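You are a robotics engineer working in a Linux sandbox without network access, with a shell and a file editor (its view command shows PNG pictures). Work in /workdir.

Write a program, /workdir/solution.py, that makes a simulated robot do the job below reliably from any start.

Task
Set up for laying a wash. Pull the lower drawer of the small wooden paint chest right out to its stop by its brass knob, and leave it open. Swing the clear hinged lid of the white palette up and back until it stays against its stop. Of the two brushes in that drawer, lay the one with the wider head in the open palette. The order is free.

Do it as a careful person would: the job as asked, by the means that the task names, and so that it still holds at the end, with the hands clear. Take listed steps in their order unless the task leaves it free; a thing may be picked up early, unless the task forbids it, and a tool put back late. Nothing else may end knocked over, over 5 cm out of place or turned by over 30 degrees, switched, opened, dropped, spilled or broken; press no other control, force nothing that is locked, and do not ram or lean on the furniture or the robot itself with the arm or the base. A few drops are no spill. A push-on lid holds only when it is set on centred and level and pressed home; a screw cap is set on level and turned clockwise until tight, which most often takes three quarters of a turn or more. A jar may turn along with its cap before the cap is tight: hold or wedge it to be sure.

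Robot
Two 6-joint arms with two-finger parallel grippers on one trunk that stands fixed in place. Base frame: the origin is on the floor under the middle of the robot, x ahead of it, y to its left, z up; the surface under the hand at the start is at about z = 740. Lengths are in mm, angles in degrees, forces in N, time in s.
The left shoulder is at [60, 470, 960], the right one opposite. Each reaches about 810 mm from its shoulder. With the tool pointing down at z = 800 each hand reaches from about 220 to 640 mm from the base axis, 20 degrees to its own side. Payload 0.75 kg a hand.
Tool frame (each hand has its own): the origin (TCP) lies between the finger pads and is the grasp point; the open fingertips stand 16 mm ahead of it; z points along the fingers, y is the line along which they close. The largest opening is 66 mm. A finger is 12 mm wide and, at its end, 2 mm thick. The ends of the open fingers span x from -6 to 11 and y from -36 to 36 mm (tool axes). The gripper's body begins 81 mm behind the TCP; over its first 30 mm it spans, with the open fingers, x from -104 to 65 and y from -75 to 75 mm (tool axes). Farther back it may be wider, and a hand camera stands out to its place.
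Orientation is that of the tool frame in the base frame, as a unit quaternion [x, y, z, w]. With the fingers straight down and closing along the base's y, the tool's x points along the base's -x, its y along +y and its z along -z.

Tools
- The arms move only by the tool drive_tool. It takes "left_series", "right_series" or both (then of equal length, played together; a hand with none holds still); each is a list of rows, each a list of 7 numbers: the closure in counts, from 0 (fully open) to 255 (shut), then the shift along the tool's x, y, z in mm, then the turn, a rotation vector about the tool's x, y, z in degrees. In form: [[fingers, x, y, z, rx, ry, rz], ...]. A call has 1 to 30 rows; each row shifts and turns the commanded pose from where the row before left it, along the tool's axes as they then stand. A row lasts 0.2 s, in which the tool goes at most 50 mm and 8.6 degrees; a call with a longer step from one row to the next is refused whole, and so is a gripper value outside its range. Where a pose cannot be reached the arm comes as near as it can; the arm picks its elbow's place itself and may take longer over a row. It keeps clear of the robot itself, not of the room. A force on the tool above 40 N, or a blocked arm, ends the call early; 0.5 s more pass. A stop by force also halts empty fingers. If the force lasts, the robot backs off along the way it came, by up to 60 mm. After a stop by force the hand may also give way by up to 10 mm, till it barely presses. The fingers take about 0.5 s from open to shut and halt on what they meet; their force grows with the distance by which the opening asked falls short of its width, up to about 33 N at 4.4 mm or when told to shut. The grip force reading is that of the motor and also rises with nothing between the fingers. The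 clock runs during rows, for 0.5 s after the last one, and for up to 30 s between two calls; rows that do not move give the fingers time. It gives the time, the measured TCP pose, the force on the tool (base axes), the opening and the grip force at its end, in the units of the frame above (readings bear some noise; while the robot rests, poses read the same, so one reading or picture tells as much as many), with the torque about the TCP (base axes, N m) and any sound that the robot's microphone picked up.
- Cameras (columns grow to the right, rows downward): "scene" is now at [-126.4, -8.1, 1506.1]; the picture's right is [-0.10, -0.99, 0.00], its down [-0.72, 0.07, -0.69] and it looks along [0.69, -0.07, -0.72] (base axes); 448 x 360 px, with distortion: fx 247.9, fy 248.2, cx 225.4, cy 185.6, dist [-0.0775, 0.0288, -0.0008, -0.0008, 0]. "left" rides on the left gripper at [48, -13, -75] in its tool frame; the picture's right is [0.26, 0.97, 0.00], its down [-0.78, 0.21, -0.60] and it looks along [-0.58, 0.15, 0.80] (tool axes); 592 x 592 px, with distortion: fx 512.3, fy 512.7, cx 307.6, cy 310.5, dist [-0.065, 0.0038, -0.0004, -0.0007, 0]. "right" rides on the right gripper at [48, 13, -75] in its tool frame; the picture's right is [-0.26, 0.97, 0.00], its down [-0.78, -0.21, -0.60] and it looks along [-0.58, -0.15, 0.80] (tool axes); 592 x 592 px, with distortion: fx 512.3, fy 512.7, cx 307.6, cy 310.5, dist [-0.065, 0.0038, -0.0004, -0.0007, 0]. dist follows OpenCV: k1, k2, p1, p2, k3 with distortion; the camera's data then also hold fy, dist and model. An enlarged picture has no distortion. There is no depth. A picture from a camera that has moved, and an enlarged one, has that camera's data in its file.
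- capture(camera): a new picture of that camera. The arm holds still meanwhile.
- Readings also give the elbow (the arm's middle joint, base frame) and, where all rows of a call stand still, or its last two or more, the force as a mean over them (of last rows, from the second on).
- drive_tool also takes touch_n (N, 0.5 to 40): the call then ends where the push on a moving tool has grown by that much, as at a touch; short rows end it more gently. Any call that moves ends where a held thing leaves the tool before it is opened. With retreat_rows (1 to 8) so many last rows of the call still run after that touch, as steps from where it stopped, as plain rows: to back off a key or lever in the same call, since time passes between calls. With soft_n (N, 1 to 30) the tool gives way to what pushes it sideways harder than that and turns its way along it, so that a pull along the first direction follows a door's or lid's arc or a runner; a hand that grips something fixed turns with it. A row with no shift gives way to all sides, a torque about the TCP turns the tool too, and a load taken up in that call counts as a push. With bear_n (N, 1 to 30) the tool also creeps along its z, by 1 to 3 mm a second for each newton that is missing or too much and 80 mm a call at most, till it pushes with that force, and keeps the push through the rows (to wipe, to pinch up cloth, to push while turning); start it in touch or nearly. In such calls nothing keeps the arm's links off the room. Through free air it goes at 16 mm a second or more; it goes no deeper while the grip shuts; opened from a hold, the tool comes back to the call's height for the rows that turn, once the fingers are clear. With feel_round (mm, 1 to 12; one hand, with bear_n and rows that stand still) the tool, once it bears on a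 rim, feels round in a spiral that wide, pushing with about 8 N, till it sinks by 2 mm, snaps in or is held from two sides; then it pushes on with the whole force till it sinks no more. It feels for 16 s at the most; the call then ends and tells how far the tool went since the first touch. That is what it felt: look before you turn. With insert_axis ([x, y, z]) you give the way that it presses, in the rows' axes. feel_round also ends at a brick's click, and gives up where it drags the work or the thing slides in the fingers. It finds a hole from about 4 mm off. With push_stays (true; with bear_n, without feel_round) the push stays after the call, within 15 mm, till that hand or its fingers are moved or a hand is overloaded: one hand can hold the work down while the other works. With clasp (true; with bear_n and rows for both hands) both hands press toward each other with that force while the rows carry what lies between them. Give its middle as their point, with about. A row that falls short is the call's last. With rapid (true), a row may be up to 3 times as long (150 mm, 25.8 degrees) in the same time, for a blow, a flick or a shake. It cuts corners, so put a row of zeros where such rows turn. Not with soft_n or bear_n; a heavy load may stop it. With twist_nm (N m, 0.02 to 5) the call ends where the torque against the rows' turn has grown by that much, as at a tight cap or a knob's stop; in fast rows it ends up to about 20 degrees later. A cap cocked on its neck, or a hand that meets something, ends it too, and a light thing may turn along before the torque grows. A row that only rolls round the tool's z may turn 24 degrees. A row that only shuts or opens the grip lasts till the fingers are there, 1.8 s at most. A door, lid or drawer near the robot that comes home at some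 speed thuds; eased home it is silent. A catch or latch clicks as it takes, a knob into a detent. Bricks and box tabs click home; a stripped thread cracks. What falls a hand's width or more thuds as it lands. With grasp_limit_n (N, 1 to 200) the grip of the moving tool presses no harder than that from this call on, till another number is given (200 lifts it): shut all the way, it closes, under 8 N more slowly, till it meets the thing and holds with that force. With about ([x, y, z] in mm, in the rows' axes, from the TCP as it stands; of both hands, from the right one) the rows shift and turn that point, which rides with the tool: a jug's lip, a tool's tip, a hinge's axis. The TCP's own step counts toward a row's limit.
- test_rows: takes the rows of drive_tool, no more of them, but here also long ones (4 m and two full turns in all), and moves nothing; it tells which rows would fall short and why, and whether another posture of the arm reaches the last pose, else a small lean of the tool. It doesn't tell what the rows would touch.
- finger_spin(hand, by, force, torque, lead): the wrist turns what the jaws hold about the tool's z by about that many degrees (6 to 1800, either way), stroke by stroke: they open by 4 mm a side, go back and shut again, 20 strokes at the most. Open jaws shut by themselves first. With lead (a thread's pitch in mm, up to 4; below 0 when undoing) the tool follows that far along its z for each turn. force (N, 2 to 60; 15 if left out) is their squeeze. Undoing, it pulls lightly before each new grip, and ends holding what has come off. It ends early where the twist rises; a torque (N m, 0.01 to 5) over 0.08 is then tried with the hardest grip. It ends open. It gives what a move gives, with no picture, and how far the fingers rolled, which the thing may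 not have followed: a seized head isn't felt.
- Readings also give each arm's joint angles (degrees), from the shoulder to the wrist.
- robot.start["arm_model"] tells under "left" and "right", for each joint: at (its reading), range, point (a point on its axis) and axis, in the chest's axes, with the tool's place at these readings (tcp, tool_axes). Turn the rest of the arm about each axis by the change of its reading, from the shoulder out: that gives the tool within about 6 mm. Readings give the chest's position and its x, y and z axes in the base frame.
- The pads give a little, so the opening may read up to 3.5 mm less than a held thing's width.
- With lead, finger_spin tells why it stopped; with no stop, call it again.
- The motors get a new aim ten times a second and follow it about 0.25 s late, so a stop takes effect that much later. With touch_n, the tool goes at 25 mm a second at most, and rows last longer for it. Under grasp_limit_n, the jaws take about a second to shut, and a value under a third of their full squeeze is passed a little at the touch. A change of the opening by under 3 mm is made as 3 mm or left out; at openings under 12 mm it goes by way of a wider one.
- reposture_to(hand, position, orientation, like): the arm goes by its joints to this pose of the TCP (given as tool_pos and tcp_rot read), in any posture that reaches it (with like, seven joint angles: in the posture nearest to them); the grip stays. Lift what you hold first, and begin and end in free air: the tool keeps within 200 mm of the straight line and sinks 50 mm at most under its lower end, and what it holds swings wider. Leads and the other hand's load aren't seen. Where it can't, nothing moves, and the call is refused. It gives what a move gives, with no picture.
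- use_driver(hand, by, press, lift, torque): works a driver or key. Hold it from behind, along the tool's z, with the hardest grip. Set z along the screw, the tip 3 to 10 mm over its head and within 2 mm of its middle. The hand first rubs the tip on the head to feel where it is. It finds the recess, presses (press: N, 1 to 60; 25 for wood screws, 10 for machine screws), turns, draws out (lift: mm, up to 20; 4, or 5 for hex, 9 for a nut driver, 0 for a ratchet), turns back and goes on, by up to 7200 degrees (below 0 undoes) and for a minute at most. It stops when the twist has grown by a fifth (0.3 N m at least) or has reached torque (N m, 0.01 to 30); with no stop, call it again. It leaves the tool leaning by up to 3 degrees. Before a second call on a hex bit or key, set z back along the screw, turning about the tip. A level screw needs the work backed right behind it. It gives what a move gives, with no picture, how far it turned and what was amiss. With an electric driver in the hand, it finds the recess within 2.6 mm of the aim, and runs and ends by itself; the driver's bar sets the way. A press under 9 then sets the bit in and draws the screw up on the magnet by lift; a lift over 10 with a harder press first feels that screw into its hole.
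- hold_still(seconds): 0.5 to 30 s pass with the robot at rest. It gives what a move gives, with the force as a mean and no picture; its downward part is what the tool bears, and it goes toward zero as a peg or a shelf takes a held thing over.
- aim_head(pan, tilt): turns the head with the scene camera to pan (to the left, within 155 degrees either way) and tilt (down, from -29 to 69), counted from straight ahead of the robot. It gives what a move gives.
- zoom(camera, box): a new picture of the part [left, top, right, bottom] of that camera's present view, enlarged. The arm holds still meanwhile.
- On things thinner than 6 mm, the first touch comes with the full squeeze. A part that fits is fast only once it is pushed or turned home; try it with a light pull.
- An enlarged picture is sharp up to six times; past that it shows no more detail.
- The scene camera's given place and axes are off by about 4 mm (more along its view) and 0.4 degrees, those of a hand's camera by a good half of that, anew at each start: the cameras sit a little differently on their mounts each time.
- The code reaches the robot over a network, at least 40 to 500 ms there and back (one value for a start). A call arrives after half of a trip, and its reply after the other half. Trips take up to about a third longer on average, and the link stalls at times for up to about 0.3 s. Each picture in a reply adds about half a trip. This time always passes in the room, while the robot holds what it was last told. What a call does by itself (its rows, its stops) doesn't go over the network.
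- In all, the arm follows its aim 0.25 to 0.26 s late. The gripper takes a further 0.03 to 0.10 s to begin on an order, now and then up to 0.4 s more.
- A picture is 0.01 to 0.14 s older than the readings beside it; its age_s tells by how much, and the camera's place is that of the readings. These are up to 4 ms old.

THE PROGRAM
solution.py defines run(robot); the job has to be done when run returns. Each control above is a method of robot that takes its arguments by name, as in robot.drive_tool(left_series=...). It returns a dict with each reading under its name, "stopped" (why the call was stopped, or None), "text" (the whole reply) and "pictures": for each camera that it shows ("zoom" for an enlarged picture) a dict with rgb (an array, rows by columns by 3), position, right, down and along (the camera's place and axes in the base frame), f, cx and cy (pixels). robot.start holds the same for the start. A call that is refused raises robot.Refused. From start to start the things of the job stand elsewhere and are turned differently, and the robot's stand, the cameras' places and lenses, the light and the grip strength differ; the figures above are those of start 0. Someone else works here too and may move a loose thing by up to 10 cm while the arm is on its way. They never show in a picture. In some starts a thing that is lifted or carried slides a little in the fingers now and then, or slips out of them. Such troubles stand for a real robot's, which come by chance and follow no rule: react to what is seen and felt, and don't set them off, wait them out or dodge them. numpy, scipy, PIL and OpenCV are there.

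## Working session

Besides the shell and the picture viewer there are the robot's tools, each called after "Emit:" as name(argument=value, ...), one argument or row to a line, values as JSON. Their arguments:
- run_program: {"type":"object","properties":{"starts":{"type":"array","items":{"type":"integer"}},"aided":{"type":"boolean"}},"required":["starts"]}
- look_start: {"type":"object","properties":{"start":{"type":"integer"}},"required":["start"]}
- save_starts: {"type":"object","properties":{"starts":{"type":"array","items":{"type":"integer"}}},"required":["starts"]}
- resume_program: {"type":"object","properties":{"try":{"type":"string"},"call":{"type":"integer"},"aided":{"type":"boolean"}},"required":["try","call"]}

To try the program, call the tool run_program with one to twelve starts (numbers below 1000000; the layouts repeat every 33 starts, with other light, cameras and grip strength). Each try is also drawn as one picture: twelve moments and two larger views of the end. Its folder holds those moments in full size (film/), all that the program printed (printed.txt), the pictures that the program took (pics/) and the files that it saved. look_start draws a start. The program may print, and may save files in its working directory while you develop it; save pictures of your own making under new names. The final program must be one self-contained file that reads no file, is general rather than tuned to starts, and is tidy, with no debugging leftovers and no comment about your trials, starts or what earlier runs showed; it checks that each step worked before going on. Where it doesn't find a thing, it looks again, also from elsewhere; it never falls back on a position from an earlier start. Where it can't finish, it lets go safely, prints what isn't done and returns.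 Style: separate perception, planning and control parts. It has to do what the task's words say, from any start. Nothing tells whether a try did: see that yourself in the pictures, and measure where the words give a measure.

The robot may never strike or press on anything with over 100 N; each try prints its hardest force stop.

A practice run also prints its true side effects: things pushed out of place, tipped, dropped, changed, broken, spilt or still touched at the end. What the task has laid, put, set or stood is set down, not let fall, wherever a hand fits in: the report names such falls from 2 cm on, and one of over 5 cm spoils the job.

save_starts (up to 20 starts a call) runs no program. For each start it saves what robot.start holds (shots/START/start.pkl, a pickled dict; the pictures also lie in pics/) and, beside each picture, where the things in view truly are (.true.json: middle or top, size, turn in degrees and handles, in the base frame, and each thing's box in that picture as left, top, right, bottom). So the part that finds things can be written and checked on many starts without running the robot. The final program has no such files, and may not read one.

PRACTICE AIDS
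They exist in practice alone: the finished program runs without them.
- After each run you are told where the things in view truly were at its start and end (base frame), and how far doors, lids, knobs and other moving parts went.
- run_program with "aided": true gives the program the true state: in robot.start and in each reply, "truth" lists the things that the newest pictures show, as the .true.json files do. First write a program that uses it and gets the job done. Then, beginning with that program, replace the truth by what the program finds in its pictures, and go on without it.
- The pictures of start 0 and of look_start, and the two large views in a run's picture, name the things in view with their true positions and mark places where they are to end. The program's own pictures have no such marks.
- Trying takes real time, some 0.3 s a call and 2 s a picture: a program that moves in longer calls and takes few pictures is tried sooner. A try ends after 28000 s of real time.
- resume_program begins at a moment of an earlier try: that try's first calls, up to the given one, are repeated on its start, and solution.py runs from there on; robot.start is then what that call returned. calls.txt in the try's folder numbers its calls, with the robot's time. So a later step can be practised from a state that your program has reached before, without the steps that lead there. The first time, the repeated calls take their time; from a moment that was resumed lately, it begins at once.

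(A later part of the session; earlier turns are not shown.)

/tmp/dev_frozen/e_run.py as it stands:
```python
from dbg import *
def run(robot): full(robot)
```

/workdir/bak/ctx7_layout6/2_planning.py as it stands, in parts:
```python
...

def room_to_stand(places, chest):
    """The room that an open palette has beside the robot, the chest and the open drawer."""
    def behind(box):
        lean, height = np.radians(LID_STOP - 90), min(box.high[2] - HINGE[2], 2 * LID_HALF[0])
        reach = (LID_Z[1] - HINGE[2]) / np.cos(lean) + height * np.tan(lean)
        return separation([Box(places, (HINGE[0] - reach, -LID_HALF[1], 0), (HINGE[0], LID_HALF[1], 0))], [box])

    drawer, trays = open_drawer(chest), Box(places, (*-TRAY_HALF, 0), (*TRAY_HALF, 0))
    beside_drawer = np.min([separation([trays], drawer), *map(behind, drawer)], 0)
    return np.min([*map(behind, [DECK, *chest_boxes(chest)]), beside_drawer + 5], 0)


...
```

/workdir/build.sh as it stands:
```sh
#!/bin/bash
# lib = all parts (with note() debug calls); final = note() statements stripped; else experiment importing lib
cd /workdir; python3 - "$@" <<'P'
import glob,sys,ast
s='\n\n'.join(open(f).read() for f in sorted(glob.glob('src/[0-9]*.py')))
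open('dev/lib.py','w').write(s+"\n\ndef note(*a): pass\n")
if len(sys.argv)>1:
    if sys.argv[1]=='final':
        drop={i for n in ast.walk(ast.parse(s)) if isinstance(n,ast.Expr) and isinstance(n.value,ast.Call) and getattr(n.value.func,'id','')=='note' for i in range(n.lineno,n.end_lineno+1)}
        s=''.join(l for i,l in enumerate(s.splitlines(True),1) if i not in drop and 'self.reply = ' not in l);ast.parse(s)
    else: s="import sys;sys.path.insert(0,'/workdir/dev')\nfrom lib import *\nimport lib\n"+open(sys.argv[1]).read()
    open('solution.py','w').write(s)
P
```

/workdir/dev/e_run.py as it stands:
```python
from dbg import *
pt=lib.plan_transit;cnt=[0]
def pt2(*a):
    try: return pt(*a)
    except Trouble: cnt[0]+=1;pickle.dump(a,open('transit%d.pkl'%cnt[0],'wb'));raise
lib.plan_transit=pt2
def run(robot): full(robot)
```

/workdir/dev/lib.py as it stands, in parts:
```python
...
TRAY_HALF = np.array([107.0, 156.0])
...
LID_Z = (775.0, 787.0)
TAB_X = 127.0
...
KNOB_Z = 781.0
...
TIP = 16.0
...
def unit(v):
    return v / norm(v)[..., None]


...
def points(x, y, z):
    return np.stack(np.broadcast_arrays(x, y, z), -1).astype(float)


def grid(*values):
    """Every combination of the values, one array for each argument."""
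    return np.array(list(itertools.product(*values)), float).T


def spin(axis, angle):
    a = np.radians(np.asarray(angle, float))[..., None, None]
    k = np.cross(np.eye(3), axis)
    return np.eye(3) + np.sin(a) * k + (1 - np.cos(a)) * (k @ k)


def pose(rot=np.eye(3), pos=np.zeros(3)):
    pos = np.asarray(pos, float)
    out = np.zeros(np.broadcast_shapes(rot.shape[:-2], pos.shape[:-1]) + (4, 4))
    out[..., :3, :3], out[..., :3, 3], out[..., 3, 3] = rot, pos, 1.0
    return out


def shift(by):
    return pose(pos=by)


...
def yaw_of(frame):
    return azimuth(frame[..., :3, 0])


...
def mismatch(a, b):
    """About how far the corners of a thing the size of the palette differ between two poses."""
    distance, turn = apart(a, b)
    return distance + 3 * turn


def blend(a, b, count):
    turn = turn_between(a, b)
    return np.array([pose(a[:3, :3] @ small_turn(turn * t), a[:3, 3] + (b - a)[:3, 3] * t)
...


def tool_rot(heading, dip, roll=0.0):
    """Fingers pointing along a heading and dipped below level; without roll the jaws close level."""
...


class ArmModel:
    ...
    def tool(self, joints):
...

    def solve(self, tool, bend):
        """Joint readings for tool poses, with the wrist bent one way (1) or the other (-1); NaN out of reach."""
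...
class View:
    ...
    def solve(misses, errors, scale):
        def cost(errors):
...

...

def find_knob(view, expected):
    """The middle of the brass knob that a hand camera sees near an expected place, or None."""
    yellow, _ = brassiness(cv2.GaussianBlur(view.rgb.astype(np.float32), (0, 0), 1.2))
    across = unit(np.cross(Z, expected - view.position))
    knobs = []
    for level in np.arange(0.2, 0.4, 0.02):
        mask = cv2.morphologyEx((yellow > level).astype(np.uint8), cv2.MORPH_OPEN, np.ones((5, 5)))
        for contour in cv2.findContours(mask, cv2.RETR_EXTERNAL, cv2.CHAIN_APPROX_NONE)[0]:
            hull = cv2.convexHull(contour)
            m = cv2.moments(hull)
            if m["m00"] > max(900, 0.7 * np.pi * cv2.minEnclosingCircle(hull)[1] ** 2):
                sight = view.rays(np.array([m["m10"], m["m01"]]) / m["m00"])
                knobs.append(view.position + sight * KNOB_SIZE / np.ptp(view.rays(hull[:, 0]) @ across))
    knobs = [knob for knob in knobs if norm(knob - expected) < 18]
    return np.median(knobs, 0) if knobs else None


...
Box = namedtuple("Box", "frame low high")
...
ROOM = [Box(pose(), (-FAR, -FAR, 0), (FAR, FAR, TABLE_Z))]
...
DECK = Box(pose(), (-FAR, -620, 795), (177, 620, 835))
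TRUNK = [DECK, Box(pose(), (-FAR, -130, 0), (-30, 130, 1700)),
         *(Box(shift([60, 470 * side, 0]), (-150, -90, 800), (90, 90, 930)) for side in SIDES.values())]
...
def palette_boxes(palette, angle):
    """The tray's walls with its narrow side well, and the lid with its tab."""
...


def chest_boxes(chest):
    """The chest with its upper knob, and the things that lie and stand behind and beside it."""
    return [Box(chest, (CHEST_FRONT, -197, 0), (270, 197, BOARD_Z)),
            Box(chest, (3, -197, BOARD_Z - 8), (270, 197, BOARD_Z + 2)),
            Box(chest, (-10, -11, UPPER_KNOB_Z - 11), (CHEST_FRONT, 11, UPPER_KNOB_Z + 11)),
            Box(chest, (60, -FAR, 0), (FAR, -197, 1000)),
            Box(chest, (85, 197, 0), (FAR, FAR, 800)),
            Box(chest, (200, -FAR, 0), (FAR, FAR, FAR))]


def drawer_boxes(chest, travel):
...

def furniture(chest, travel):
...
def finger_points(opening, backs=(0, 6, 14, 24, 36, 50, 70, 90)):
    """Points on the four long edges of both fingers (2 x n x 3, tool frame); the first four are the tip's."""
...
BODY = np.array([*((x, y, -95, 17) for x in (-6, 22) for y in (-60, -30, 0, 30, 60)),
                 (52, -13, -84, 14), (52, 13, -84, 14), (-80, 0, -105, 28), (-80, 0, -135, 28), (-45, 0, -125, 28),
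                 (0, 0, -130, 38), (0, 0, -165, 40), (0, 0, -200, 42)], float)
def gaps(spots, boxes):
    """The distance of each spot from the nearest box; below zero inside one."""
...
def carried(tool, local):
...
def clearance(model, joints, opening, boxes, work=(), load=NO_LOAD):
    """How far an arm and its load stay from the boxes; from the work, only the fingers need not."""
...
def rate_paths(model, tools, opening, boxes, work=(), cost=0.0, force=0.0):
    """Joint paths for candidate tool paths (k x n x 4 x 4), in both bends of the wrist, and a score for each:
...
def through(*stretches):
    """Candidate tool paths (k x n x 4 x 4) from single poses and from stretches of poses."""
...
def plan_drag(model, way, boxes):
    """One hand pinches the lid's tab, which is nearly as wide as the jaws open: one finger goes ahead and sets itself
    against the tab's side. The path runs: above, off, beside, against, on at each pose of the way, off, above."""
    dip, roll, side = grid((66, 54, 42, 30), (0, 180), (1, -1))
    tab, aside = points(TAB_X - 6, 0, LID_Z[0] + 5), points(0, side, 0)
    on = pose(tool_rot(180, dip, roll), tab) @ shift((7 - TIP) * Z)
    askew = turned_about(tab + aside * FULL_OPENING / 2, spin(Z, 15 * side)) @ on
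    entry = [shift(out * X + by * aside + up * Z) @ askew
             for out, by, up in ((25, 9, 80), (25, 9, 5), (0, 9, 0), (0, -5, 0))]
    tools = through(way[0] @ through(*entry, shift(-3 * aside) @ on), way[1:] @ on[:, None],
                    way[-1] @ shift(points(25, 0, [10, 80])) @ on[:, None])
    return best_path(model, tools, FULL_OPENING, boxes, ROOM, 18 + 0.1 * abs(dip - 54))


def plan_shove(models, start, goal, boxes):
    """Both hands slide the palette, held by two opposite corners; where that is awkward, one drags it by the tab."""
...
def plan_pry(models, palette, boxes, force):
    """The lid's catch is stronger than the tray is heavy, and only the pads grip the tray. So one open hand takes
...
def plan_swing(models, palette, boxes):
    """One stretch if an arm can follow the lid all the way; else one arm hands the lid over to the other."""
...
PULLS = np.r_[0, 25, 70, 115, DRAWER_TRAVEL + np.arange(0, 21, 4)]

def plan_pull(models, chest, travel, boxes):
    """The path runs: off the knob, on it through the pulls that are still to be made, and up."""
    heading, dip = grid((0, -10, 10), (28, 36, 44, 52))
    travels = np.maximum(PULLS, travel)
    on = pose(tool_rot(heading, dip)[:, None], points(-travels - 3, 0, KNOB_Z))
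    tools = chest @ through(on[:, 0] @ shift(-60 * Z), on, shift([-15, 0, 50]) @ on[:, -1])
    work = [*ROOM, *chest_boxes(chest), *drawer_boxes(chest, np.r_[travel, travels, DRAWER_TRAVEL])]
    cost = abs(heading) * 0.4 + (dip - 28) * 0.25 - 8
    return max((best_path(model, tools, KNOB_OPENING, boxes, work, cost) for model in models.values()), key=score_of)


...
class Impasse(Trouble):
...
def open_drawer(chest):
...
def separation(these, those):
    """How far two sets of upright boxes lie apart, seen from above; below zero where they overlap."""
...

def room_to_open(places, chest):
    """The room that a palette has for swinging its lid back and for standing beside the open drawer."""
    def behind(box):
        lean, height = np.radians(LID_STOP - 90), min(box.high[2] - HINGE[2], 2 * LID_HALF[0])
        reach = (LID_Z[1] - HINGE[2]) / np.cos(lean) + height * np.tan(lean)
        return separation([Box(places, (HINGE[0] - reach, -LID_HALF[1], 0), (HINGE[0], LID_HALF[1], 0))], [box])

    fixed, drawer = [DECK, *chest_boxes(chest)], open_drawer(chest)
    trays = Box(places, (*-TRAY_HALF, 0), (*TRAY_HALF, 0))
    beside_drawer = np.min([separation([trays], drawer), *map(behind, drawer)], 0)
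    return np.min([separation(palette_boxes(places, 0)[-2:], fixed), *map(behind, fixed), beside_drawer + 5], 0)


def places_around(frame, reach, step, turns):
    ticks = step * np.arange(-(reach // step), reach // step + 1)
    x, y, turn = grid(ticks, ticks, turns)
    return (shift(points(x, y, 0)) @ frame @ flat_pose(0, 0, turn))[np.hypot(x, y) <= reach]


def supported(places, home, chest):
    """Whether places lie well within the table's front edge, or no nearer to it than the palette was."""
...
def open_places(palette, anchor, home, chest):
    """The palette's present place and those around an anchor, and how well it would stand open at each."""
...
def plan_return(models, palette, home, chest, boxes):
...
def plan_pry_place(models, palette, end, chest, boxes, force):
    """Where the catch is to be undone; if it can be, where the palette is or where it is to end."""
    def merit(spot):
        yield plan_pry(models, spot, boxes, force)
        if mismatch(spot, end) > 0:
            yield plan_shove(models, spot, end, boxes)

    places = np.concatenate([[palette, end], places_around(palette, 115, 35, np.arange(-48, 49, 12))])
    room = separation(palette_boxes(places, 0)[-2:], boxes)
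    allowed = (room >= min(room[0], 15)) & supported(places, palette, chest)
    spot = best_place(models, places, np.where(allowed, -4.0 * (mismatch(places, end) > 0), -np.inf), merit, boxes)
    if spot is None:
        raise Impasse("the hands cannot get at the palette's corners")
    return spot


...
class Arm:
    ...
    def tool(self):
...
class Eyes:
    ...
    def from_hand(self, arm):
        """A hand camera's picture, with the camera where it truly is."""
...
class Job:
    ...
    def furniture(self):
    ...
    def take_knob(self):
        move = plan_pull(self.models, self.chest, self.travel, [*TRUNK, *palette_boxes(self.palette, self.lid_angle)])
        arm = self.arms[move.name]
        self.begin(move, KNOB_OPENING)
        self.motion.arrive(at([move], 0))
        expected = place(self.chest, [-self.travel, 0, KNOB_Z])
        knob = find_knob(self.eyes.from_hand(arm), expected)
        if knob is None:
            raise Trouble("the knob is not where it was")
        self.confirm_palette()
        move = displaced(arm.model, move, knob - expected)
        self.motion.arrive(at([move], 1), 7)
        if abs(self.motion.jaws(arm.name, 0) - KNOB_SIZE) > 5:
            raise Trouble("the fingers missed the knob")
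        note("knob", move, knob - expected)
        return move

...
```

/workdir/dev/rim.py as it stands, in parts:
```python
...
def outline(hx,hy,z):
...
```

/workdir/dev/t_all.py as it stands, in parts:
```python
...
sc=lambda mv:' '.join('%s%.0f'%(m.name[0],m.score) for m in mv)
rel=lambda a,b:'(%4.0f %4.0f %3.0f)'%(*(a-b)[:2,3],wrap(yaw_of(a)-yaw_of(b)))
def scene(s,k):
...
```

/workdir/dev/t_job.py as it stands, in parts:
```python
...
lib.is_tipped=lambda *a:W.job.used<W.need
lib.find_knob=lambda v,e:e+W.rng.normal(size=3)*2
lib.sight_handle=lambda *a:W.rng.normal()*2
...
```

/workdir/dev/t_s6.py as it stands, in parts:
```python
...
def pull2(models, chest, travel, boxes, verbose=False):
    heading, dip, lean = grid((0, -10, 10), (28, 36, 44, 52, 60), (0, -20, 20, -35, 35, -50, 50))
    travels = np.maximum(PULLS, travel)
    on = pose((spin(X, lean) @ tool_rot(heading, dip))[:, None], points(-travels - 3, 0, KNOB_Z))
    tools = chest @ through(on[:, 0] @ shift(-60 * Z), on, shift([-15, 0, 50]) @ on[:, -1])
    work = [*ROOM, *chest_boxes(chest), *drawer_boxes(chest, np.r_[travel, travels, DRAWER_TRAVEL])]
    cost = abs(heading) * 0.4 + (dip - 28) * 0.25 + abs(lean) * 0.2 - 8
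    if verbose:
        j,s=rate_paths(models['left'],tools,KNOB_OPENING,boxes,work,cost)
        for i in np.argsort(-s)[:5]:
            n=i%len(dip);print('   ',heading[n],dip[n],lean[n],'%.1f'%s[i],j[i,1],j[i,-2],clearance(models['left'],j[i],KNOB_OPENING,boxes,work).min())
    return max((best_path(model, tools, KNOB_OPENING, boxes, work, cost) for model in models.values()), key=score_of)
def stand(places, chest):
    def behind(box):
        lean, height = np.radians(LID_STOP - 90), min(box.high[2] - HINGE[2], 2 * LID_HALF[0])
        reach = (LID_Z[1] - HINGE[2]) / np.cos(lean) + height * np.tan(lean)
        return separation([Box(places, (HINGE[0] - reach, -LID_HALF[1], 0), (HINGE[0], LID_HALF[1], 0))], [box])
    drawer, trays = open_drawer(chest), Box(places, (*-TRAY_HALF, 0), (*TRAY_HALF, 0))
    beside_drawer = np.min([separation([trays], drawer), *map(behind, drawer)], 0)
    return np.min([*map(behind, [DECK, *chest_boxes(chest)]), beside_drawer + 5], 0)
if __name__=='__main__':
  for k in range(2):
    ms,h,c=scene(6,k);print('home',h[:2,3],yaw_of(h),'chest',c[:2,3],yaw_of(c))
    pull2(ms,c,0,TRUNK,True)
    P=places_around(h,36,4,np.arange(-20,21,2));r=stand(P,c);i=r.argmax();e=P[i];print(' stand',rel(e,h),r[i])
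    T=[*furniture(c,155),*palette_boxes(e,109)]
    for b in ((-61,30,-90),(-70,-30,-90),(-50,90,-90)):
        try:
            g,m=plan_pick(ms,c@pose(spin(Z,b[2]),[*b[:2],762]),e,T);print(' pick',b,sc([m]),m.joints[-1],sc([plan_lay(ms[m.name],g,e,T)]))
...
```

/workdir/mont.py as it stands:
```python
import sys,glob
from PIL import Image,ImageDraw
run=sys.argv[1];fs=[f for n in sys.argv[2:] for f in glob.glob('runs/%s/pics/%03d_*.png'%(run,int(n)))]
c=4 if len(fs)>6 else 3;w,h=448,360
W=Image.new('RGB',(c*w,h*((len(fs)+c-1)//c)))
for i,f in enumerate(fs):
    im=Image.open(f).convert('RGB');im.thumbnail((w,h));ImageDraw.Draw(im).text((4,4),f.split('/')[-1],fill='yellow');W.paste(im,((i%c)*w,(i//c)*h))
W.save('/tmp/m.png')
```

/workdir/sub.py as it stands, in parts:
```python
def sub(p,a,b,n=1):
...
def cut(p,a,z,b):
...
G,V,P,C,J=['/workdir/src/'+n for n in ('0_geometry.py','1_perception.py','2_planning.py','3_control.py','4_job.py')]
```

```bash
cd /workdir; mkdir -p bak/ctx11a; cp src/* bak/ctx11a/
cat > /tmp/e.py <<'E'
import sys;sys.path.insert(0,'/workdir')
from sub import *
# leaned pull
cut(P,'def plan_pull','    tools = chest @ through(on[:, 0] @ shift(-60','''def plan_pull(models, chest, travel, boxes, leans=(0,)):
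    """The hand may lean round the knob's axis.
    The path runs: off the knob, on it through the pulls that are still to be made, and up."""
    heading, dip, lean = grid((0, -10, 10), (28, 36, 44, 52), leans)
    travels = np.maximum(PULLS, travel)
    on = pose((spin(X, lean) @ tool_rot(heading, dip))[:, None], points(-travels - 3, 0, KNOB_Z))
''')
sub(P,'cost = abs(heading) * 0.4 + (dip - 28) * 0.25 - 8','cost = abs(heading) * 0.4 + (dip - 28) * 0.25 + abs(lean) * 0.2 - 8')
sub(J,'''        move = plan_pull(self.models, self.chest, self.travel, [*TRUNK, *palette_boxes(self.palette, self.lid_angle)])
''','''        boxes = [*TRUNK, *palette_boxes(self.palette, self.lid_angle)]
        move = plan_pull(self.models, self.chest, self.travel, boxes)
        if move.score == -np.inf:
            move = plan_pull(self.models, self.chest, self.travel, boxes, np.arange(-55, 56, 10))
''')
sub(J,'find_knob(self.eyes.from_hand(arm), expected)','find_knob(self.eyes.from_hand(arm), expected, self.chest[:3, 0])')
sub(V,'def find_knob(view, expected):','def find_knob(view, expected, axis):')
sub(V,'across = unit(np.cross(Z, expected - view.position))','across = unit(np.cross(axis, expected - view.position))')
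# room to stand
cut(P,'def room_to_open','    def behind(box)','''def room_to_stand(places, chest):
    """The room that an open palette has behind its lid and beside the open drawer."""
''')
cut(P,'    fixed, drawer = [DECK','def places_around','''    drawer, trays = open_drawer(chest), Box(places, (*-TRAY_HALF, 0), (*TRAY_HALF, 0))
    beside_drawer = np.min([separation([trays], drawer), *map(behind, drawer)], 0)
    return np.min([*map(behind, [DECK, *chest_boxes(chest)]), beside_drawer + 5], 0)


def room_to_open(places, chest):
    """As room_to_stand, for a lid that has yet to swing up."""
    return np.minimum(room_to_stand(places, chest), separation(outline(places), [DECK, *chest_boxes(chest)]))


''')
sub(P,'''def chest_boxes(chest):''','''def outline(palette):
    """The shut lid with its tab, which covers all of the palette."""
    return palette_boxes(palette, 0)[-2:]


def chest_boxes(chest):''')
sub(P,'separation(palette_boxes(places, 0)[-2:], boxes)','separation(outline(places), boxes)')
E
python3 /tmp/e.py; ./build.sh; cd dev; cat > t_s6e.py <<'E'
from t_all import *
import lib
np.set_printoptions(suppress=True,precision=0,linewidth=200)
for k in range(6):
    ms,h,c=scene(6,k);B=furniture(c,155);m=ms['left']
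    mv=plan_pull(ms,c,0,[*TRUNK,*palette_boxes(h,0)],np.arange(-55,56,10))
    print(k,'pull',sc([mv]),mv.joints[0],mv.joints[1],mv.joints[-2])
    work=[*ROOM,*chest_boxes(c),*drawer_boxes(c,np.r_[0,PULLS,155])]
    print('   room',clearance(m,mv.joints,44,[*TRUNK,*palette_boxes(h,0)],work))
    W=places_around(h,260,10,np.arange(-32,33,8));r=room_to_open(W,c);W=W[(r>12)&supported(W,h,c)]
    for g in W[np.argsort(mismatch(W,h))][:3]: print('   site',g[:2,3],'%.0f'%yaw_of(g),'%.0f'%room_to_open(g,c),sc(plan_pry(ms,g,B,20)),sc(plan_swing(ms,g,B)))
    for dip in (72,66,60):
      for roll in (0,180):
        tab=points(TAB_X - 6, 0, LID_Z[0] + 5);on = h@pose(tool_rot(180, dip, roll), tab) @ shift((7 - TIP) * Z)
        q=m.solve(on,1);tool=m.tool(q)
        if k==0: print('   ',dip,roll,q,[(gaps(carried(tool,BODY[:,:3]),[b])-BODY[:,3]).min().round() for b in TRUNK],[gaps(carried(tool,np.vstack(finger_points(66))),[b]).min().round() for b in TRUNK])
E
python3 t_s6e.py
```

```text
0 pull l-5 [ 28.  51.  79.  83. -34.   7.] [ 24.  62.  62.  90. -31.  -4.] [ 43.  57.  73.  93. -46.   7.]
   room [40.  8. 16. 16. 16. 16. 16. 16. 16. 16. 16. 66.]
   site [381. 194.] 139 14 l21 r24 l19 r41
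   site [401. 174.] 75 12 l-inf r-inf l26
   site [411. 164.] 75 13 l22 r-inf l25
    72 0 [ -21.    4.  153.   35.   30. -130.] [np.float64(21.0), np.float64(402.0), np.float64(16.0), np.float64(801.0)] [np.float64(9.0), np.float64(398.0), np.float64(34.0), np.float64(834.0)]
    72 180 [-21.   4. 153.  35.  30.  50.] [np.float64(26.0), np.float64(393.0), np.float64(20.0), np.float64(828.0)] [np.float64(9.0), np.float64(398.0), np.float64(34.0), np.float64(834.0)]
    66 0 [ -27.    6.  153.   42.   35. -143.] [np.float64(14.0), np.float64(409.0), np.float64(13.0), np.float64(814.0)] [np.float64(7.0), np.float64(401.0), np.float64(32.0), np.float64(839.0)]
    66 180 [-27.   6. 153.  42.  35.  37.] [np.float64(18.0), np.float64(400.0), np.float64(17.0), np.float64(838.0)] [np.float64(7.0), np.float64(401.0), np.float64(32.0), np.float64(839.0)]
    60 0 [ -33.   10.  152.   46.   39. -152.] [np.float64(7.0), np.float64(417.0), np.float64(10.0), np.float64(827.0)] [np.float64(4.0), np.float64(404.0), np.float64(30.0), np.float64(843.0)]
    60 180 [-33.  10. 152.  46.  39.  28.] [np.float64(14.0), np.float64(407.0), np.float64(14.0), np.float64(849.0)] [np.float64(4.0), np.float64(404.0), np.float64(30.0), np.float64(843.0)]
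1 pull l9 [ 30.  54.  72.  96. -46. -36.] [ 26.  64.  57.  99. -43. -44.] [ 44.  61.  65. 103. -58. -35.]
   room [49. 15. 21. 21. 21. 21. 21. 21. 21. 21. 21. 71.]
   site [397. 177.] 75 13 l-inf r-inf l26
   site [407. 167.] 75 14 l22 r-inf l25
   site [417. 157.] 75 15 l22 r-inf l25
2 pull l5 [ 31.  55.  76.  82. -45. -18.] [ 26.  65.  60.  86. -41. -27.] [ 45.  62.  67.  93. -56. -22.]
   room [36. 12. 12. 12. 12. 12. 12. 12. 12. 12. 12. 62.]
   site [382. 191.] 139 14 l21 r23 l19 r41
   site [392. 181.] 75 12 l-inf r-inf l27
   site [402. 171.] 75 15 l-inf r-inf l25
3 pull l9 [ 30.  54.  72.  98. -46. -36.] [ 25.  64.  57. 101. -43. -44.] [ 44.  61.  65. 105. -58. -35.]
   room [49. 15. 21. 21. 21. 21. 21. 21. 21. 21. 21. 71.]
   site [396. 163.] 75 14 l-inf r-inf l26
   site [406. 153.] 75 15 l20 r-inf l25
   site [416. 143.] 75 16 l22 r-inf l25
4 pull l-5 [ 28.  52.  76.  87. -34.   8.] [ 24.  63.  59.  94. -32.  -4.] [ 43.  59.  69.  96. -46.   8.]
   room [40.  8. 16. 16. 16. 16. 16. 16. 16. 16. 16. 66.]
   site [391. 184.] 123 13 l21 r24 l26 r40
   site [381. 194.] 139 13 l21 r24 l19 r41
   site [391. 184.] 139 16 l21 r24 l22 r41
5 pull l-5 [ 26.  51.  79.  89. -34.   1.] [ 23.  62.  62.  96. -31.  -9.] [ 42.  57.  72.  98. -46.   1.]
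   room [40.  8. 16. 16. 16. 16. 16. 16. 16. 16. 16. 66.]
   site [381. 188.] 139 14 l21 r24 l19 r41
   site [391. 178.] 75 12 l-inf r-inf l26
   site [401. 168.] 75 15 l-inf r-inf l25
```

```bash
cd /workdir; diff -r src bak/ctx11a | head -100; cmp solution.py bak/solution_ctx10a.py && echo solution-is-ctx10a
```

```text
diff -r src/1_perception.py bak/ctx11a/1_perception.py
304c304
< def find_knob(view, expected, axis):
---
> def find_knob(view, expected):
307c307
<     across = unit(np.cross(axis, expected - view.position))
---
>     across = unit(np.cross(Z, expected - view.position))
diff -r src/2_planning.py bak/ctx11a/2_planning.py
36,40d35
< def outline(palette):
<     """The shut lid with its tab, which covers all of the palette."""
<     return palette_boxes(palette, 0)[-2:]
< 
< 
369,372c364,366
< def plan_pull(models, chest, travel, boxes, leans=(0,)):
<     """The hand may lean round the knob's axis.
<     The path runs: off the knob, on it through the pulls that are still to be made, and up."""
<     heading, dip, lean = grid((0, -10, 10), (28, 36, 44, 52), leans)
---
> def plan_pull(models, chest, travel, boxes):
>     """The path runs: off the knob, on it through the pulls that are still to be made, and up."""
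>     heading, dip = grid((0, -10, 10), (28, 36, 44, 52))
374c368
<     on = pose((spin(X, lean) @ tool_rot(heading, dip))[:, None], points(-travels - 3, 0, KNOB_Z))
---
>     on = pose(tool_rot(heading, dip)[:, None], points(-travels - 3, 0, KNOB_Z))
377c371
<     cost = abs(heading) * 0.4 + (dip - 28) * 0.25 + abs(lean) * 0.2 - 8
---
>     cost = abs(heading) * 0.4 + (dip - 28) * 0.25 - 8
417,418c411,412
< def room_to_stand(places, chest):
<     """The room that an open palette has behind its lid and beside the open drawer."""
---
> def room_to_open(places, chest):
>     """The room that a palette has for swinging its lid back and for standing beside the open drawer."""
424c418,419
<     drawer, trays = open_drawer(chest), Box(places, (*-TRAY_HALF, 0), (*TRAY_HALF, 0))
---
>     fixed, drawer = [DECK, *chest_boxes(chest)], open_drawer(chest)
>     trays = Box(places, (*-TRAY_HALF, 0), (*TRAY_HALF, 0))
426,431c421
<     return np.min([*map(behind, [DECK, *chest_boxes(chest)]), beside_drawer + 5], 0)
< 
< 
< def room_to_open(places, chest):
<     """As room_to_stand, for a lid that has yet to swing up."""
<     return np.minimum(room_to_stand(places, chest), separation(outline(places), [DECK, *chest_boxes(chest)]))
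---
>     return np.min([separation(palette_boxes(places, 0)[-2:], fixed), *map(behind, fixed), beside_drawer + 5], 0)
511c501
<     room = separation(outline(places), boxes)
---
>     room = separation(palette_boxes(places, 0)[-2:], boxes)
diff -r src/4_job.py bak/ctx11a/4_job.py
383,386c383
<         boxes = [*TRUNK, *palette_boxes(self.palette, self.lid_angle)]
<         move = plan_pull(self.models, self.chest, self.travel, boxes)
<         if move.score == -np.inf:
<             move = plan_pull(self.models, self.chest, self.travel, boxes, np.arange(-55, 56, 10))
---
>         move = plan_pull(self.models, self.chest, self.travel, [*TRUNK, *palette_boxes(self.palette, self.lid_angle)])
391c388
<         knob = find_knob(self.eyes.from_hand(arm), expected, self.chest[:3, 0])
---
>         knob = find_knob(self.eyes.from_hand(arm), expected)
solution-is-ctx10a
```

```bash
cd /workdir/dev; sed -i 's/lib.find_knob=lambda v,e:/lib.find_knob=lambda v,e,a:/' t_job.py; cat > t_s6f.py <<'E'
from t_all import *
import lib
np.set_printoptions(suppress=True,precision=0,linewidth=200)
for k in range(4):
    ms,h,c=scene(6,k);B=furniture(c,155)
    W=places_around(h,260,10,np.arange(-24,25,8));r=room_to_open(W,c);W=W[(r>12)&supported(W,h,c)]
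    print(k,len(W),np.unique(yaw_of(W).round(),return_counts=True))
    W=W[yaw_of(W)>100]
    for g in W[np.argsort(mismatch(W,h))][:3]:
        P,b=open_places(g,h,h,c,room_to_stand);e=P[(b-.1*mismatch(P,g)).argmax()]
        print('   site',g[:2,3],'%.0f'%yaw_of(g),'%.0f'%room_to_open(g,c),sc(plan_pry(ms,g,B,20)),sc(plan_swing(ms,g,B)),'end',rel(e,h),'%.0f'%room_to_stand(e,c),sc([plan_return(ms,g,h,c,B)]),room_to_stand(blend(g,e,9),c))
E
python3 t_s6f.py
```

```text
0 0 (array([], dtype=float64), array([], dtype=int64))
1 0 (array([], dtype=float64), array([], dtype=int64))
2 0 (array([], dtype=float64), array([], dtype=int64))
3 0 (array([], dtype=float64), array([], dtype=int64))
```

```bash
cd /workdir; python3 - <<'E'
from sub import *
sub(P,'''    places = places_around(home, 260, 10, np.arange(-24, 25, 8))
    places = places[(room_to_open(places, chest) > 12)''','''    places = places_around(home, 260, 8, np.arange(-32, 33, 8))
    places = places[(room_to_open(places, chest) > 8)''')
E
./build.sh; cd dev; sed -i 's/places_around(h,260,10,np.arange(-24,25,8))/places_around(h,260,8,np.arange(-32,33,8))/;s/r>12/r>8/' t_s6f.py; export OMP_NUM_THREADS=1; python3 t_s6f.py; time V=1 K=6 timeout 500 python3 t_job.py 6 2>&1 | tail -20
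```

```text
0 30 (array([ 75.,  83., 115., 123., 131., 139.]), array([13,  1,  1,  5,  6,  4]))
   site [379. 188.] 115 9 l19 r23 l20 end (   4  -28   8) 20 l24 [ 9. 11. 12. 14. 16. 17. 19. 21. 20.]
   site [387. 188.] 123 11 l21 r24 l11 end ( -12  -28  14) 20 l24 [11. 12. 13. 14. 16. 18. 20. 20. 20.]
   site [387. 180.] 123 14 l21 r24 l26 r41 end ( -12  -28  14) 20 l24 [15. 16. 16. 17. 18. 20. 21. 20. 20.]
1 29 (array([ 75.,  83., 123., 131., 139.]), array([12,  1,  4,  7,  5]))
   site [385. 191.] 123 10 l21 r24 l15 end (   0  -32   8) 21 l24 [10.  9.  9.  9. 10. 12. 14. 17. 21.]
   site [385. 183.] 123 12 l21 r24 l11 end (   0  -32   8) 21 l24 [14. 13. 12. 11. 12. 13. 15. 18. 21.]
   site [393. 175.] 123 12 l21 r24 l26 r41 end (   0  -32   8) 21 l24 [12. 10. 10. 10. 10. 12. 14. 17. 21.]
2 32 (array([ 75.,  83., 115., 123., 131., 139.]), array([13,  2,  1,  4,  7,  5]))
   site [380. 187.] 115 8 l-inf r-inf l17 end (   4  -32   8) 19 l24 [ 8. 10. 11. 13. 15. 16. 18. 19. 19.]
   site [388. 187.] 123 10 l21 r24 l26 r41 end (   0  -36  10) 20 l24 [10. 10. 10. 11. 12. 14. 16. 19. 20.]
   site [388. 179.] 123 14 l21 r24 l26 r41 end ( -12  -36  14) 20 l24 [14. 15. 16. 17. 18. 20. 21. 22. 20.]
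3 22 (array([ 75.,  83., 123., 131., 139.]), array([10,  2,  4,  5,  1]))
   site [382. 179.] 123 9 l21 r24 l26 r41 end (  -4  -40  12) 19 l24 [ 9.  9. 10. 11. 13. 14. 17. 19. 19.]
   site [382. 171.] 123 9 l21 r24 l26 r41 end (  -4  -40  12) 19 l24 [13. 13. 13. 14. 15. 16. 18. 20. 19.]
   site [390. 163.] 123 11 l21 r24 l26 r41 end (  -4  -40  12) 19 l24 [11. 11. 11. 12. 13. 15. 17. 19. 19.]
 6/0 (   0    0   0) b-51,29,-88 pull TROUBLE[the hands cannot take the palette to where it can be opened <make_way plan_stage>] Not done: the lid is not open; the wide brush is not in the palette 5s transit0.3
 6/1 (   1  -34   8) b-58,43,-86 pull shove(__40_-136___0) shove(__92_-196__16) pry swing tow Done. 15s transit0.9
 6/2 (   0    0   0) b-57,87,-95 pull TROUBLE[the hands cannot take the palette to where it can be opened <make_way plan_stage>] Not done: the lid is not open; the wide brush is not in the palette 6s transit0.3
 6/3 (   0    0   0) b-51,29,-95 pull TROUBLE[the hands cannot take the palette to where it can be opened <make_way plan_stage>] Not done: the lid is not open; the wide brush is not in the palette 6s transit0.4
 6/4 (  -7  -30  10) b-64,90,-86 pull shove(__32_-112___0) shove(_104_-183__24) shove(__64_-160__16) shove(__92_-192__22) pry swing tow Done. 26s transit0.6
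 6/5 (   0    0   0) b-64,13,-92 pull TROUBLE[the hands cannot take the palette to where it can be opened <make_way plan_stage>] Not done: the lid is not open; the wide brush is not in the palette 6s transit0.3
real	0m41.872s
user	1m2.595s
sys	0m0.981s
```

```bash
cd /workdir; ls runs/090_start237/pics | grep png | tr '\n' ' '; python3 mont.py 090_start237 6 7 8 9
```

```text
000_left.png 000_right.png 000_scene.png 008_scene.png 009_zoom.png 010_scene.png 011_zoom.png 012_zoom.png 013_zoom.png 014_zoom.png 015_scene.png 016_zoom.png 017_zoom.png 018_zoom.png 022_left.png 028_left.png 035_left.png 041_left.png 047_left.png 054_left.png 061_zoom.png 062_zoom.png 063_zoom.png 064_scene.png 065_zoom.png 066_zoom.png 067_zoom.png 072_right.png 079_right.png 081_right.png 089_right.png 094_zoom.png 095_zoom.png 096_zoom.png 097_scene.png 098_zoom.png 099_zoom.png 100_zoom.png 
```

View /tmp/m.png

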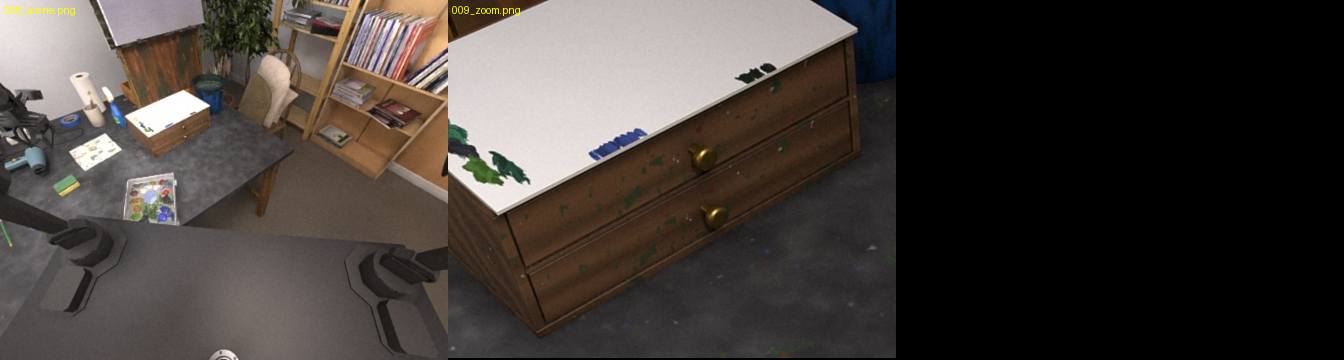

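```bash
cd /workdir; python3 - <<'E'
from sub import *
sub(P,'''    dip, roll, side = grid((66, 54, 42, 30), (0, 180), (1, -1))
''','''    dip, roll, side, lean = grid((76, 66, 54, 42, 30), (0, 180), (1, -1), (0, -6, 6))
''')
sub(P,'''    on = pose(tool_rot(180, dip, roll), tab) @ shift((7 - TIP) * Z)
''','''    on = pose(spin(X, lean) @ tool_rot(180, dip, roll), tab) @ shift(points(0, 0, 7 + abs(lean) / 3 - TIP))
''')
sub(P,'18 + 0.1 * abs(dip - 54))','18 + 0.1 * abs(dip - 54) + 0.6 * abs(lean))')
E
./build.sh; cd dev; export OMP_NUM_THREADS=1; cat > t_s6g.py <<'E'
from t_all import *
import lib
np.set_printoptions(suppress=True,precision=0,linewidth=200)
def drag_dbg(model, way, boxes):
    bp=lib.best_path
    def b2(model,tools,*a,**k):
        j,s=rate_paths(model,tools,*a,**k);G=grid((76,66, 54, 42, 30), (0, 180), (1, -1),(0,-6,6))
        for i in np.argsort(-s)[:2]:
            n=i%G.shape[1];print('     ',G[:,n],'%.0f'%s[i],j[i,0],j[i,4],j[i,-1],clearance(model,j[i],66,boxes,ROOM))
        return bp(model,tools,*a,**k)
    lib.best_path=b2;r=plan_drag(model,way,boxes);lib.best_path=bp;return r
for k in range(6):
    ms,h,c=scene(6,k);B=furniture(c,155);site=plan_spare_site(ms,h,c,20);print(k,'site',site[:2,3],'%.0f'%yaw_of(site))
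    try: g=plan_stage(ms,h,site,c,B)
    except Impasse: print('  none');continue
    print('  stage',g[:2,3],'%.0f'%yaw_of(g),sc(plan_shove(ms,h,g,B)),'|',sc(plan_shove(ms,g,site,B)));drag_dbg(ms['left'],blend(h,g,5),B)
E
python3 t_s6g.py; time V=1 K=8 timeout 500 python3 t_job.py 6 2>&1 | tail -20
```

```text
0 site [379. 188.] 115
  stage [331. 252.] 107 l-13 | l4
      [ 76. 180.  -1.   6.] -13 [-23.  -7. 140.   9.  59.  60.] [-17.   6. 150.  23.  34.  66.] [  7.  -8. 141.  17.  49.  99.] [46. 23. 30. 17. 13. 26. 35. 45. 55. 49. 71.]
      [76.  0. -1.  6.] -14 [ -23.   -7.  140.    9.   59. -120.] [ -17.    6.  150.   23.   34. -114.] [  7.  -8. 141.  17.  49. -81.] [44. 23. 30. 17. 13. 26. 35. 45. 55. 49. 65.]
1 site [385. 191.] 123
  stage [337. 239.] 107 l-7 | l-0
      [ 76. 180.  -1.   6.] -7 [-25.  -8. 141.  13.  58.  60.] [-19.   5. 151.  26.  33.  66.] [  9.  -8. 141.  21.  48. 103.] [53. 30. 37. 24. 20. 32. 42. 52. 62. 56. 78.]
      [76.  0. -1.  6.] -7 [ -25.   -8.  141.   13.   58. -120.] [ -19.    5.  151.   26.   33. -114.] [  9.  -8. 141.  21.  48. -77.] [51. 30. 37. 24. 20. 32. 42. 52. 61. 56. 72.]
2 site [388. 187.] 123
  stage [340. 235.] 115 l-12 | l-0
      [ 76. 180.  -1.   6.] -12 [-24.  -9. 142.  11.  59.  60.] [-17.   4. 152.  24.  33.  66.] [ 15. -11. 144.  19.  44. 115.] [48. 25. 32. 19. 15. 24. 32. 39. 47. 38. 62.]
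      [76.  0. -1.  6.] -12 [ -24.   -9.  142.   11.   59. -120.] [ -17.    4.  152.   24.   33. -114.] [ 15. -11. 144.  19.  44. -65.] [47. 25. 32. 19. 15. 24. 32. 39. 47. 38. 54.]
3 site [382. 179.] 123
  stage [334. 227.] 115 l-18 | l-1
      [ 76. 180.  -1.   6.] -18 [-26.  -9. 141.  14.  58.  60.] [-20.   4. 151.  28.  33.  66.] [ 13. -12. 144.  23.  44. 114.] [42. 18. 26. 12.  9. 18. 25. 33. 40. 32. 57.]
      [76.  0. -1.  6.] -19 [ -26.   -9.  141.   14.   58. -120.] [ -20.    4.  151.   28.   33. -114.] [ 13. -12. 144.  23.  44. -66.] [40. 18. 26. 12.  9. 18. 25. 33. 40. 32. 48.]
4 site [381. 196.] 115
  stage [333. 260.] 107 l-3 | l4
      [ 76. 180.  -1.   6.] -3 [-22.  -7. 140.  10.  59.  66.] [-16.   5. 150.  23.  35.  72.] [  5.  -9. 142.  17.  50. 102.] [57. 34. 41. 28. 24. 35. 43. 50. 58. 52. 74.]
      [76.  0. -1.  6.] -3 [ -22.   -7.  140.   10.   59. -114.] [ -16.    5.  150.   23.   35. -108.] [  5.  -9. 142.  17.  50. -78.] [55. 34. 41. 28. 24. 35. 43. 50. 58. 52. 69.]
5 site [387. 184.] 123
  stage [339. 232.] 115 l-13 | l-0
      [ 76. 180.  -1.   6.] -13 [-25.  -7. 140.  14.  59.  56.] [-19.   5. 150.  27.  34.  62.] [ 13. -10. 143.  23.  45. 109.] [47. 24. 31. 18. 14. 24. 31. 38. 46. 37. 61.]
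      [76.  0. -1.  6.] -13 [ -25.   -7.  140.   14.   59. -124.] [ -19.    5.  150.   27.   34. -118.] [ 13. -10. 143.  23.  45. -71.] [46. 24. 31. 18. 14. 24. 31. 38. 46. 37. 53.]
 6/0 (  -2  -37  11) b-51,29,-88 pull shove(__48_-128___8) shove(__92_-176__32) pry swing tow Done. 14s transit0.4
 6/1 (   1  -31   9) b-58,43,-86 pull shove(__40_-136___0) shove(__96_-200__22) pry swing tow Done. 14s transit0.7
 6/2 ( -30    3  25) b-57,87,-95 pull shove(__48_-144___8) shove(_104_-208__22) pry swing tow Done. 15s transit0.6
 6/3 ( -29   15  22) b-51,29,-95 pull shove(__48_-144___8) shove(_108_-212__22) pry swing tow Done. 13s transit0.6
 6/4 (  -6  -28  11) b-64,90,-86 pull shove(__32_-112___0) shove(_104_-183__24) pry shove(__96_-196__22) swing tow Done. 22s transit0.8
 6/5 ( -30    4  22) b-64,13,-92 pull shove(__48_-136___8) shove(_100_-196__22) pry swing tow Done. 14s transit0.6
 6/6 (   0    0   0) b-69,12,-94 pull TROUBLE[the hands cannot take the palette to where it can be opened <make_way plan_stage>] Not done: the lid is not open; the wide brush is not in the palette 6s transit0.6
 6/7 (   6  -33   9) b-63,29,-92 pull shove(__48_-136___8) shove(_100_-196__22) pry pry pry swing tow Done. 18s transit0.6
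real	1m6.778s
user	1m52.958s
sys	0m1.547s
```

```bash
cd /workdir; ./build.sh dev/e_run.py
```

```text
(no output)
```

Emit:
run_program(
  starts=[6,39,72],
  aided=true,
)

```text
start 6: the program ran to its end; ended at 1491 s after 602 calls; force stops 19, the hardest at 56 N; side effects: none; picture: runs/092_start6/film.png
truly, at the start (base frame, mm): lower paint drawer middle [796.0, 385.0, 769.0], slid to 0.0 (shut 0.0, open 155.0); palette lid middle [290.0, 368.0, 784.0], turned to -0.0 degrees (shut 0.0, open 109.0); palette middle [291.0, 366.0, 756.0], turned 107.0 degrees
truly, at the end (base frame, mm): lower paint drawer middle [690.0, 268.0, 769.0], slid to 155.0 (shut 0.0, open 155.0); palette lid middle [291.0, 370.0, 784.0], turned to -0.0 degrees (shut 0.0, open 109.0); wide wash brush middle [678.0, 254.0, 762.0], turned -41.0 degrees; palette middle [292.0, 367.0, 756.0], turned 107.0 degrees; sponge middle [361.0, 813.0, 756.0]
truly, parts that move: lower paint drawer slides from 0 (shut) to 155 (open) mm: 0 at the start, 0 to 155 on the way, 155 at the end; palette lid turns from 0 (shut) to 109 (open) degrees: -0 at the start, -0 to -0 on the way, -0 at the end; upper paint drawer slides from 0 (shut) to 155 (open) mm: 0 at the start, 0 to 0 on the way, 0 at the end
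anded pose is now the measured one
Trouble: stopped in row 7 (left hand): the force on the tool passed its limit at 44 N (the readings are from after the stop); the commanded pose is now the measured one
Trouble: stopped in row 7 (left hand): the force on the tool passed its limit at 54 N (the readings are from after the stop); the commanded pose is now the measured one
Trouble: stopped in row 7 (left hand): the force on the tool passed its limit at 52 N (the readings are from after the stop); the commanded pose is now the measured one
Trouble: stopped in row 7 (left hand): the force on the tool passed its limit at 48 N (the readings are from after the stop); the commanded pose is now the measured one
Trouble: stopped in row 7 (left hand): the force on the tool passed its limit at 50 N (the readings are from after the stop); the commanded pose is now the measured one
Trouble: stopped in row 6 (left hand): the force on the tool passed its limit at 49 N (the readings are from after the stop); the commanded pose is now the measured one
Trouble: stopped in row 8 (left hand): the force on the tool passed its limit at 56 N (the readings are from after the stop); the commanded pose is now the measured one
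Trouble: stopped in row 7 (left hand): the force on the tool passed its limit at 45 N (the readings are from after the stop); the commanded pose is now the measured one
Trouble: stopped in row 7 (left hand): the force on the tool passed its limit at 47 N (the readings are from after the stop); the commanded pose is now the measured one
Trouble: stopped in row 7 (left hand): the force on the tool passed its limit at 51 N (the readings are from after the stop); the commanded pose is now the measured one
Trouble: stopped in row 7 (left hand): the force on the tool passed its limit at 47 N (the readings are from after the stop); the commanded pose is now the measured one
Trouble: stopped in row 7 (left hand): the force on the tool passed its limit at 51 N (the readings are from after the stop); the commanded pose is now the measured one
Trouble: stopped in row 7 (left hand): the force on the tool passed its limit at 45 N (the readings are from after the stop); the commanded pose is now the measured one
Trouble: stopped in row 8 (left hand): the force on the tool passed its limit at 53 N (the readings are from after the stop); the commanded pose is now the measured one
Not done: the lid is not open; the drawer is not at its stop; the wide brush is not in the palette

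start 39: the program ran to its end; ended at 276 s after 93 calls; force stops 0; side effects: lower drawer was not taken as far as it goes; picture: runs/092_start39/film.png
truly, at the start (base frame, mm): lower paint drawer middle [796.0, 385.0, 769.0], slid to 0.0 (shut 0.0, open 155.0); palette lid middle [290.0, 368.0, 784.0], turned to -0.0 degrees (shut 0.0, open 109.0); palette middle [291.0, 366.0, 756.0], turned 107.0 degrees
truly, at the end (base frame, mm): lower paint drawer middle [796.0, 385.0, 769.0], slid to 0.0 (shut 0.0, open 155.0); palette lid middle [291.0, 370.0, 784.0], turned to -0.0 degrees (shut 0.0, open 109.0); palette middle [292.0, 367.0, 756.0], turned 107.0 degrees; sponge middle [361.0, 813.0, 756.0]
truly, parts that move: lower paint drawer slides from 0 (shut) to 155 (open) mm: 0 at the start, 0 to 0 on the way, 0 at the end; palette lid turns from 0 (shut) to 109 (open) degrees: -0 at the start, -0 to -0 on the way, -0 at the end; upper paint drawer slides from 0 (shut) to 155 (open) mm: 0 at the start, 0 to 0 on the way, 0 at the end
Trouble: there is no place where the palette can be opened
Not done: the lid is not open; the drawer is not at its stop; the wide brush is not in the palette

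start 72: the program ran to its end; ended at 213 s after 82 calls; force stops 0; side effects: lower drawer was not taken as far as it goes; picture: runs/092_start72/film.png
truly, at the start (base frame, mm): lower paint drawer middle [796.0, 385.0, 769.0], slid to 0.0 (shut 0.0, open 155.0); palette lid middle [290.0, 368.0, 784.0], turned to -0.0 degrees (shut 0.0, open 109.0); palette middle [291.0, 366.0, 756.0], turned 107.0 degrees
truly, at the end (base frame, mm): lower paint drawer middle [796.0, 385.0, 769.0], slid to 0.0 (shut 0.0, open 155.0); palette lid middle [291.0, 369.0, 784.0], turned to -0.0 degrees (shut 0.0, open 109.0); palette middle [292.0, 367.0, 756.0], turned 107.0 degrees; sponge middle [361.0, 813.0, 756.0]
truly, parts that move: lower paint drawer slides from 0 (shut) to 155 (open) mm: 0 at the start, 0 to 0 on the way, 0 at the end; palette lid turns from 0 (shut) to 109 (open) degrees: -0 at the start, -0 to -0 on the way, -0 at the end; upper paint drawer slides from 0 (shut) to 155 (open) mm: 0 at the start, 0 to 0 on the way, 0 at the end
Trouble: there is no place where the palette can be opened
Not done: the lid is not open; the drawer is not at its stop; the wide brush is not in the palette
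```

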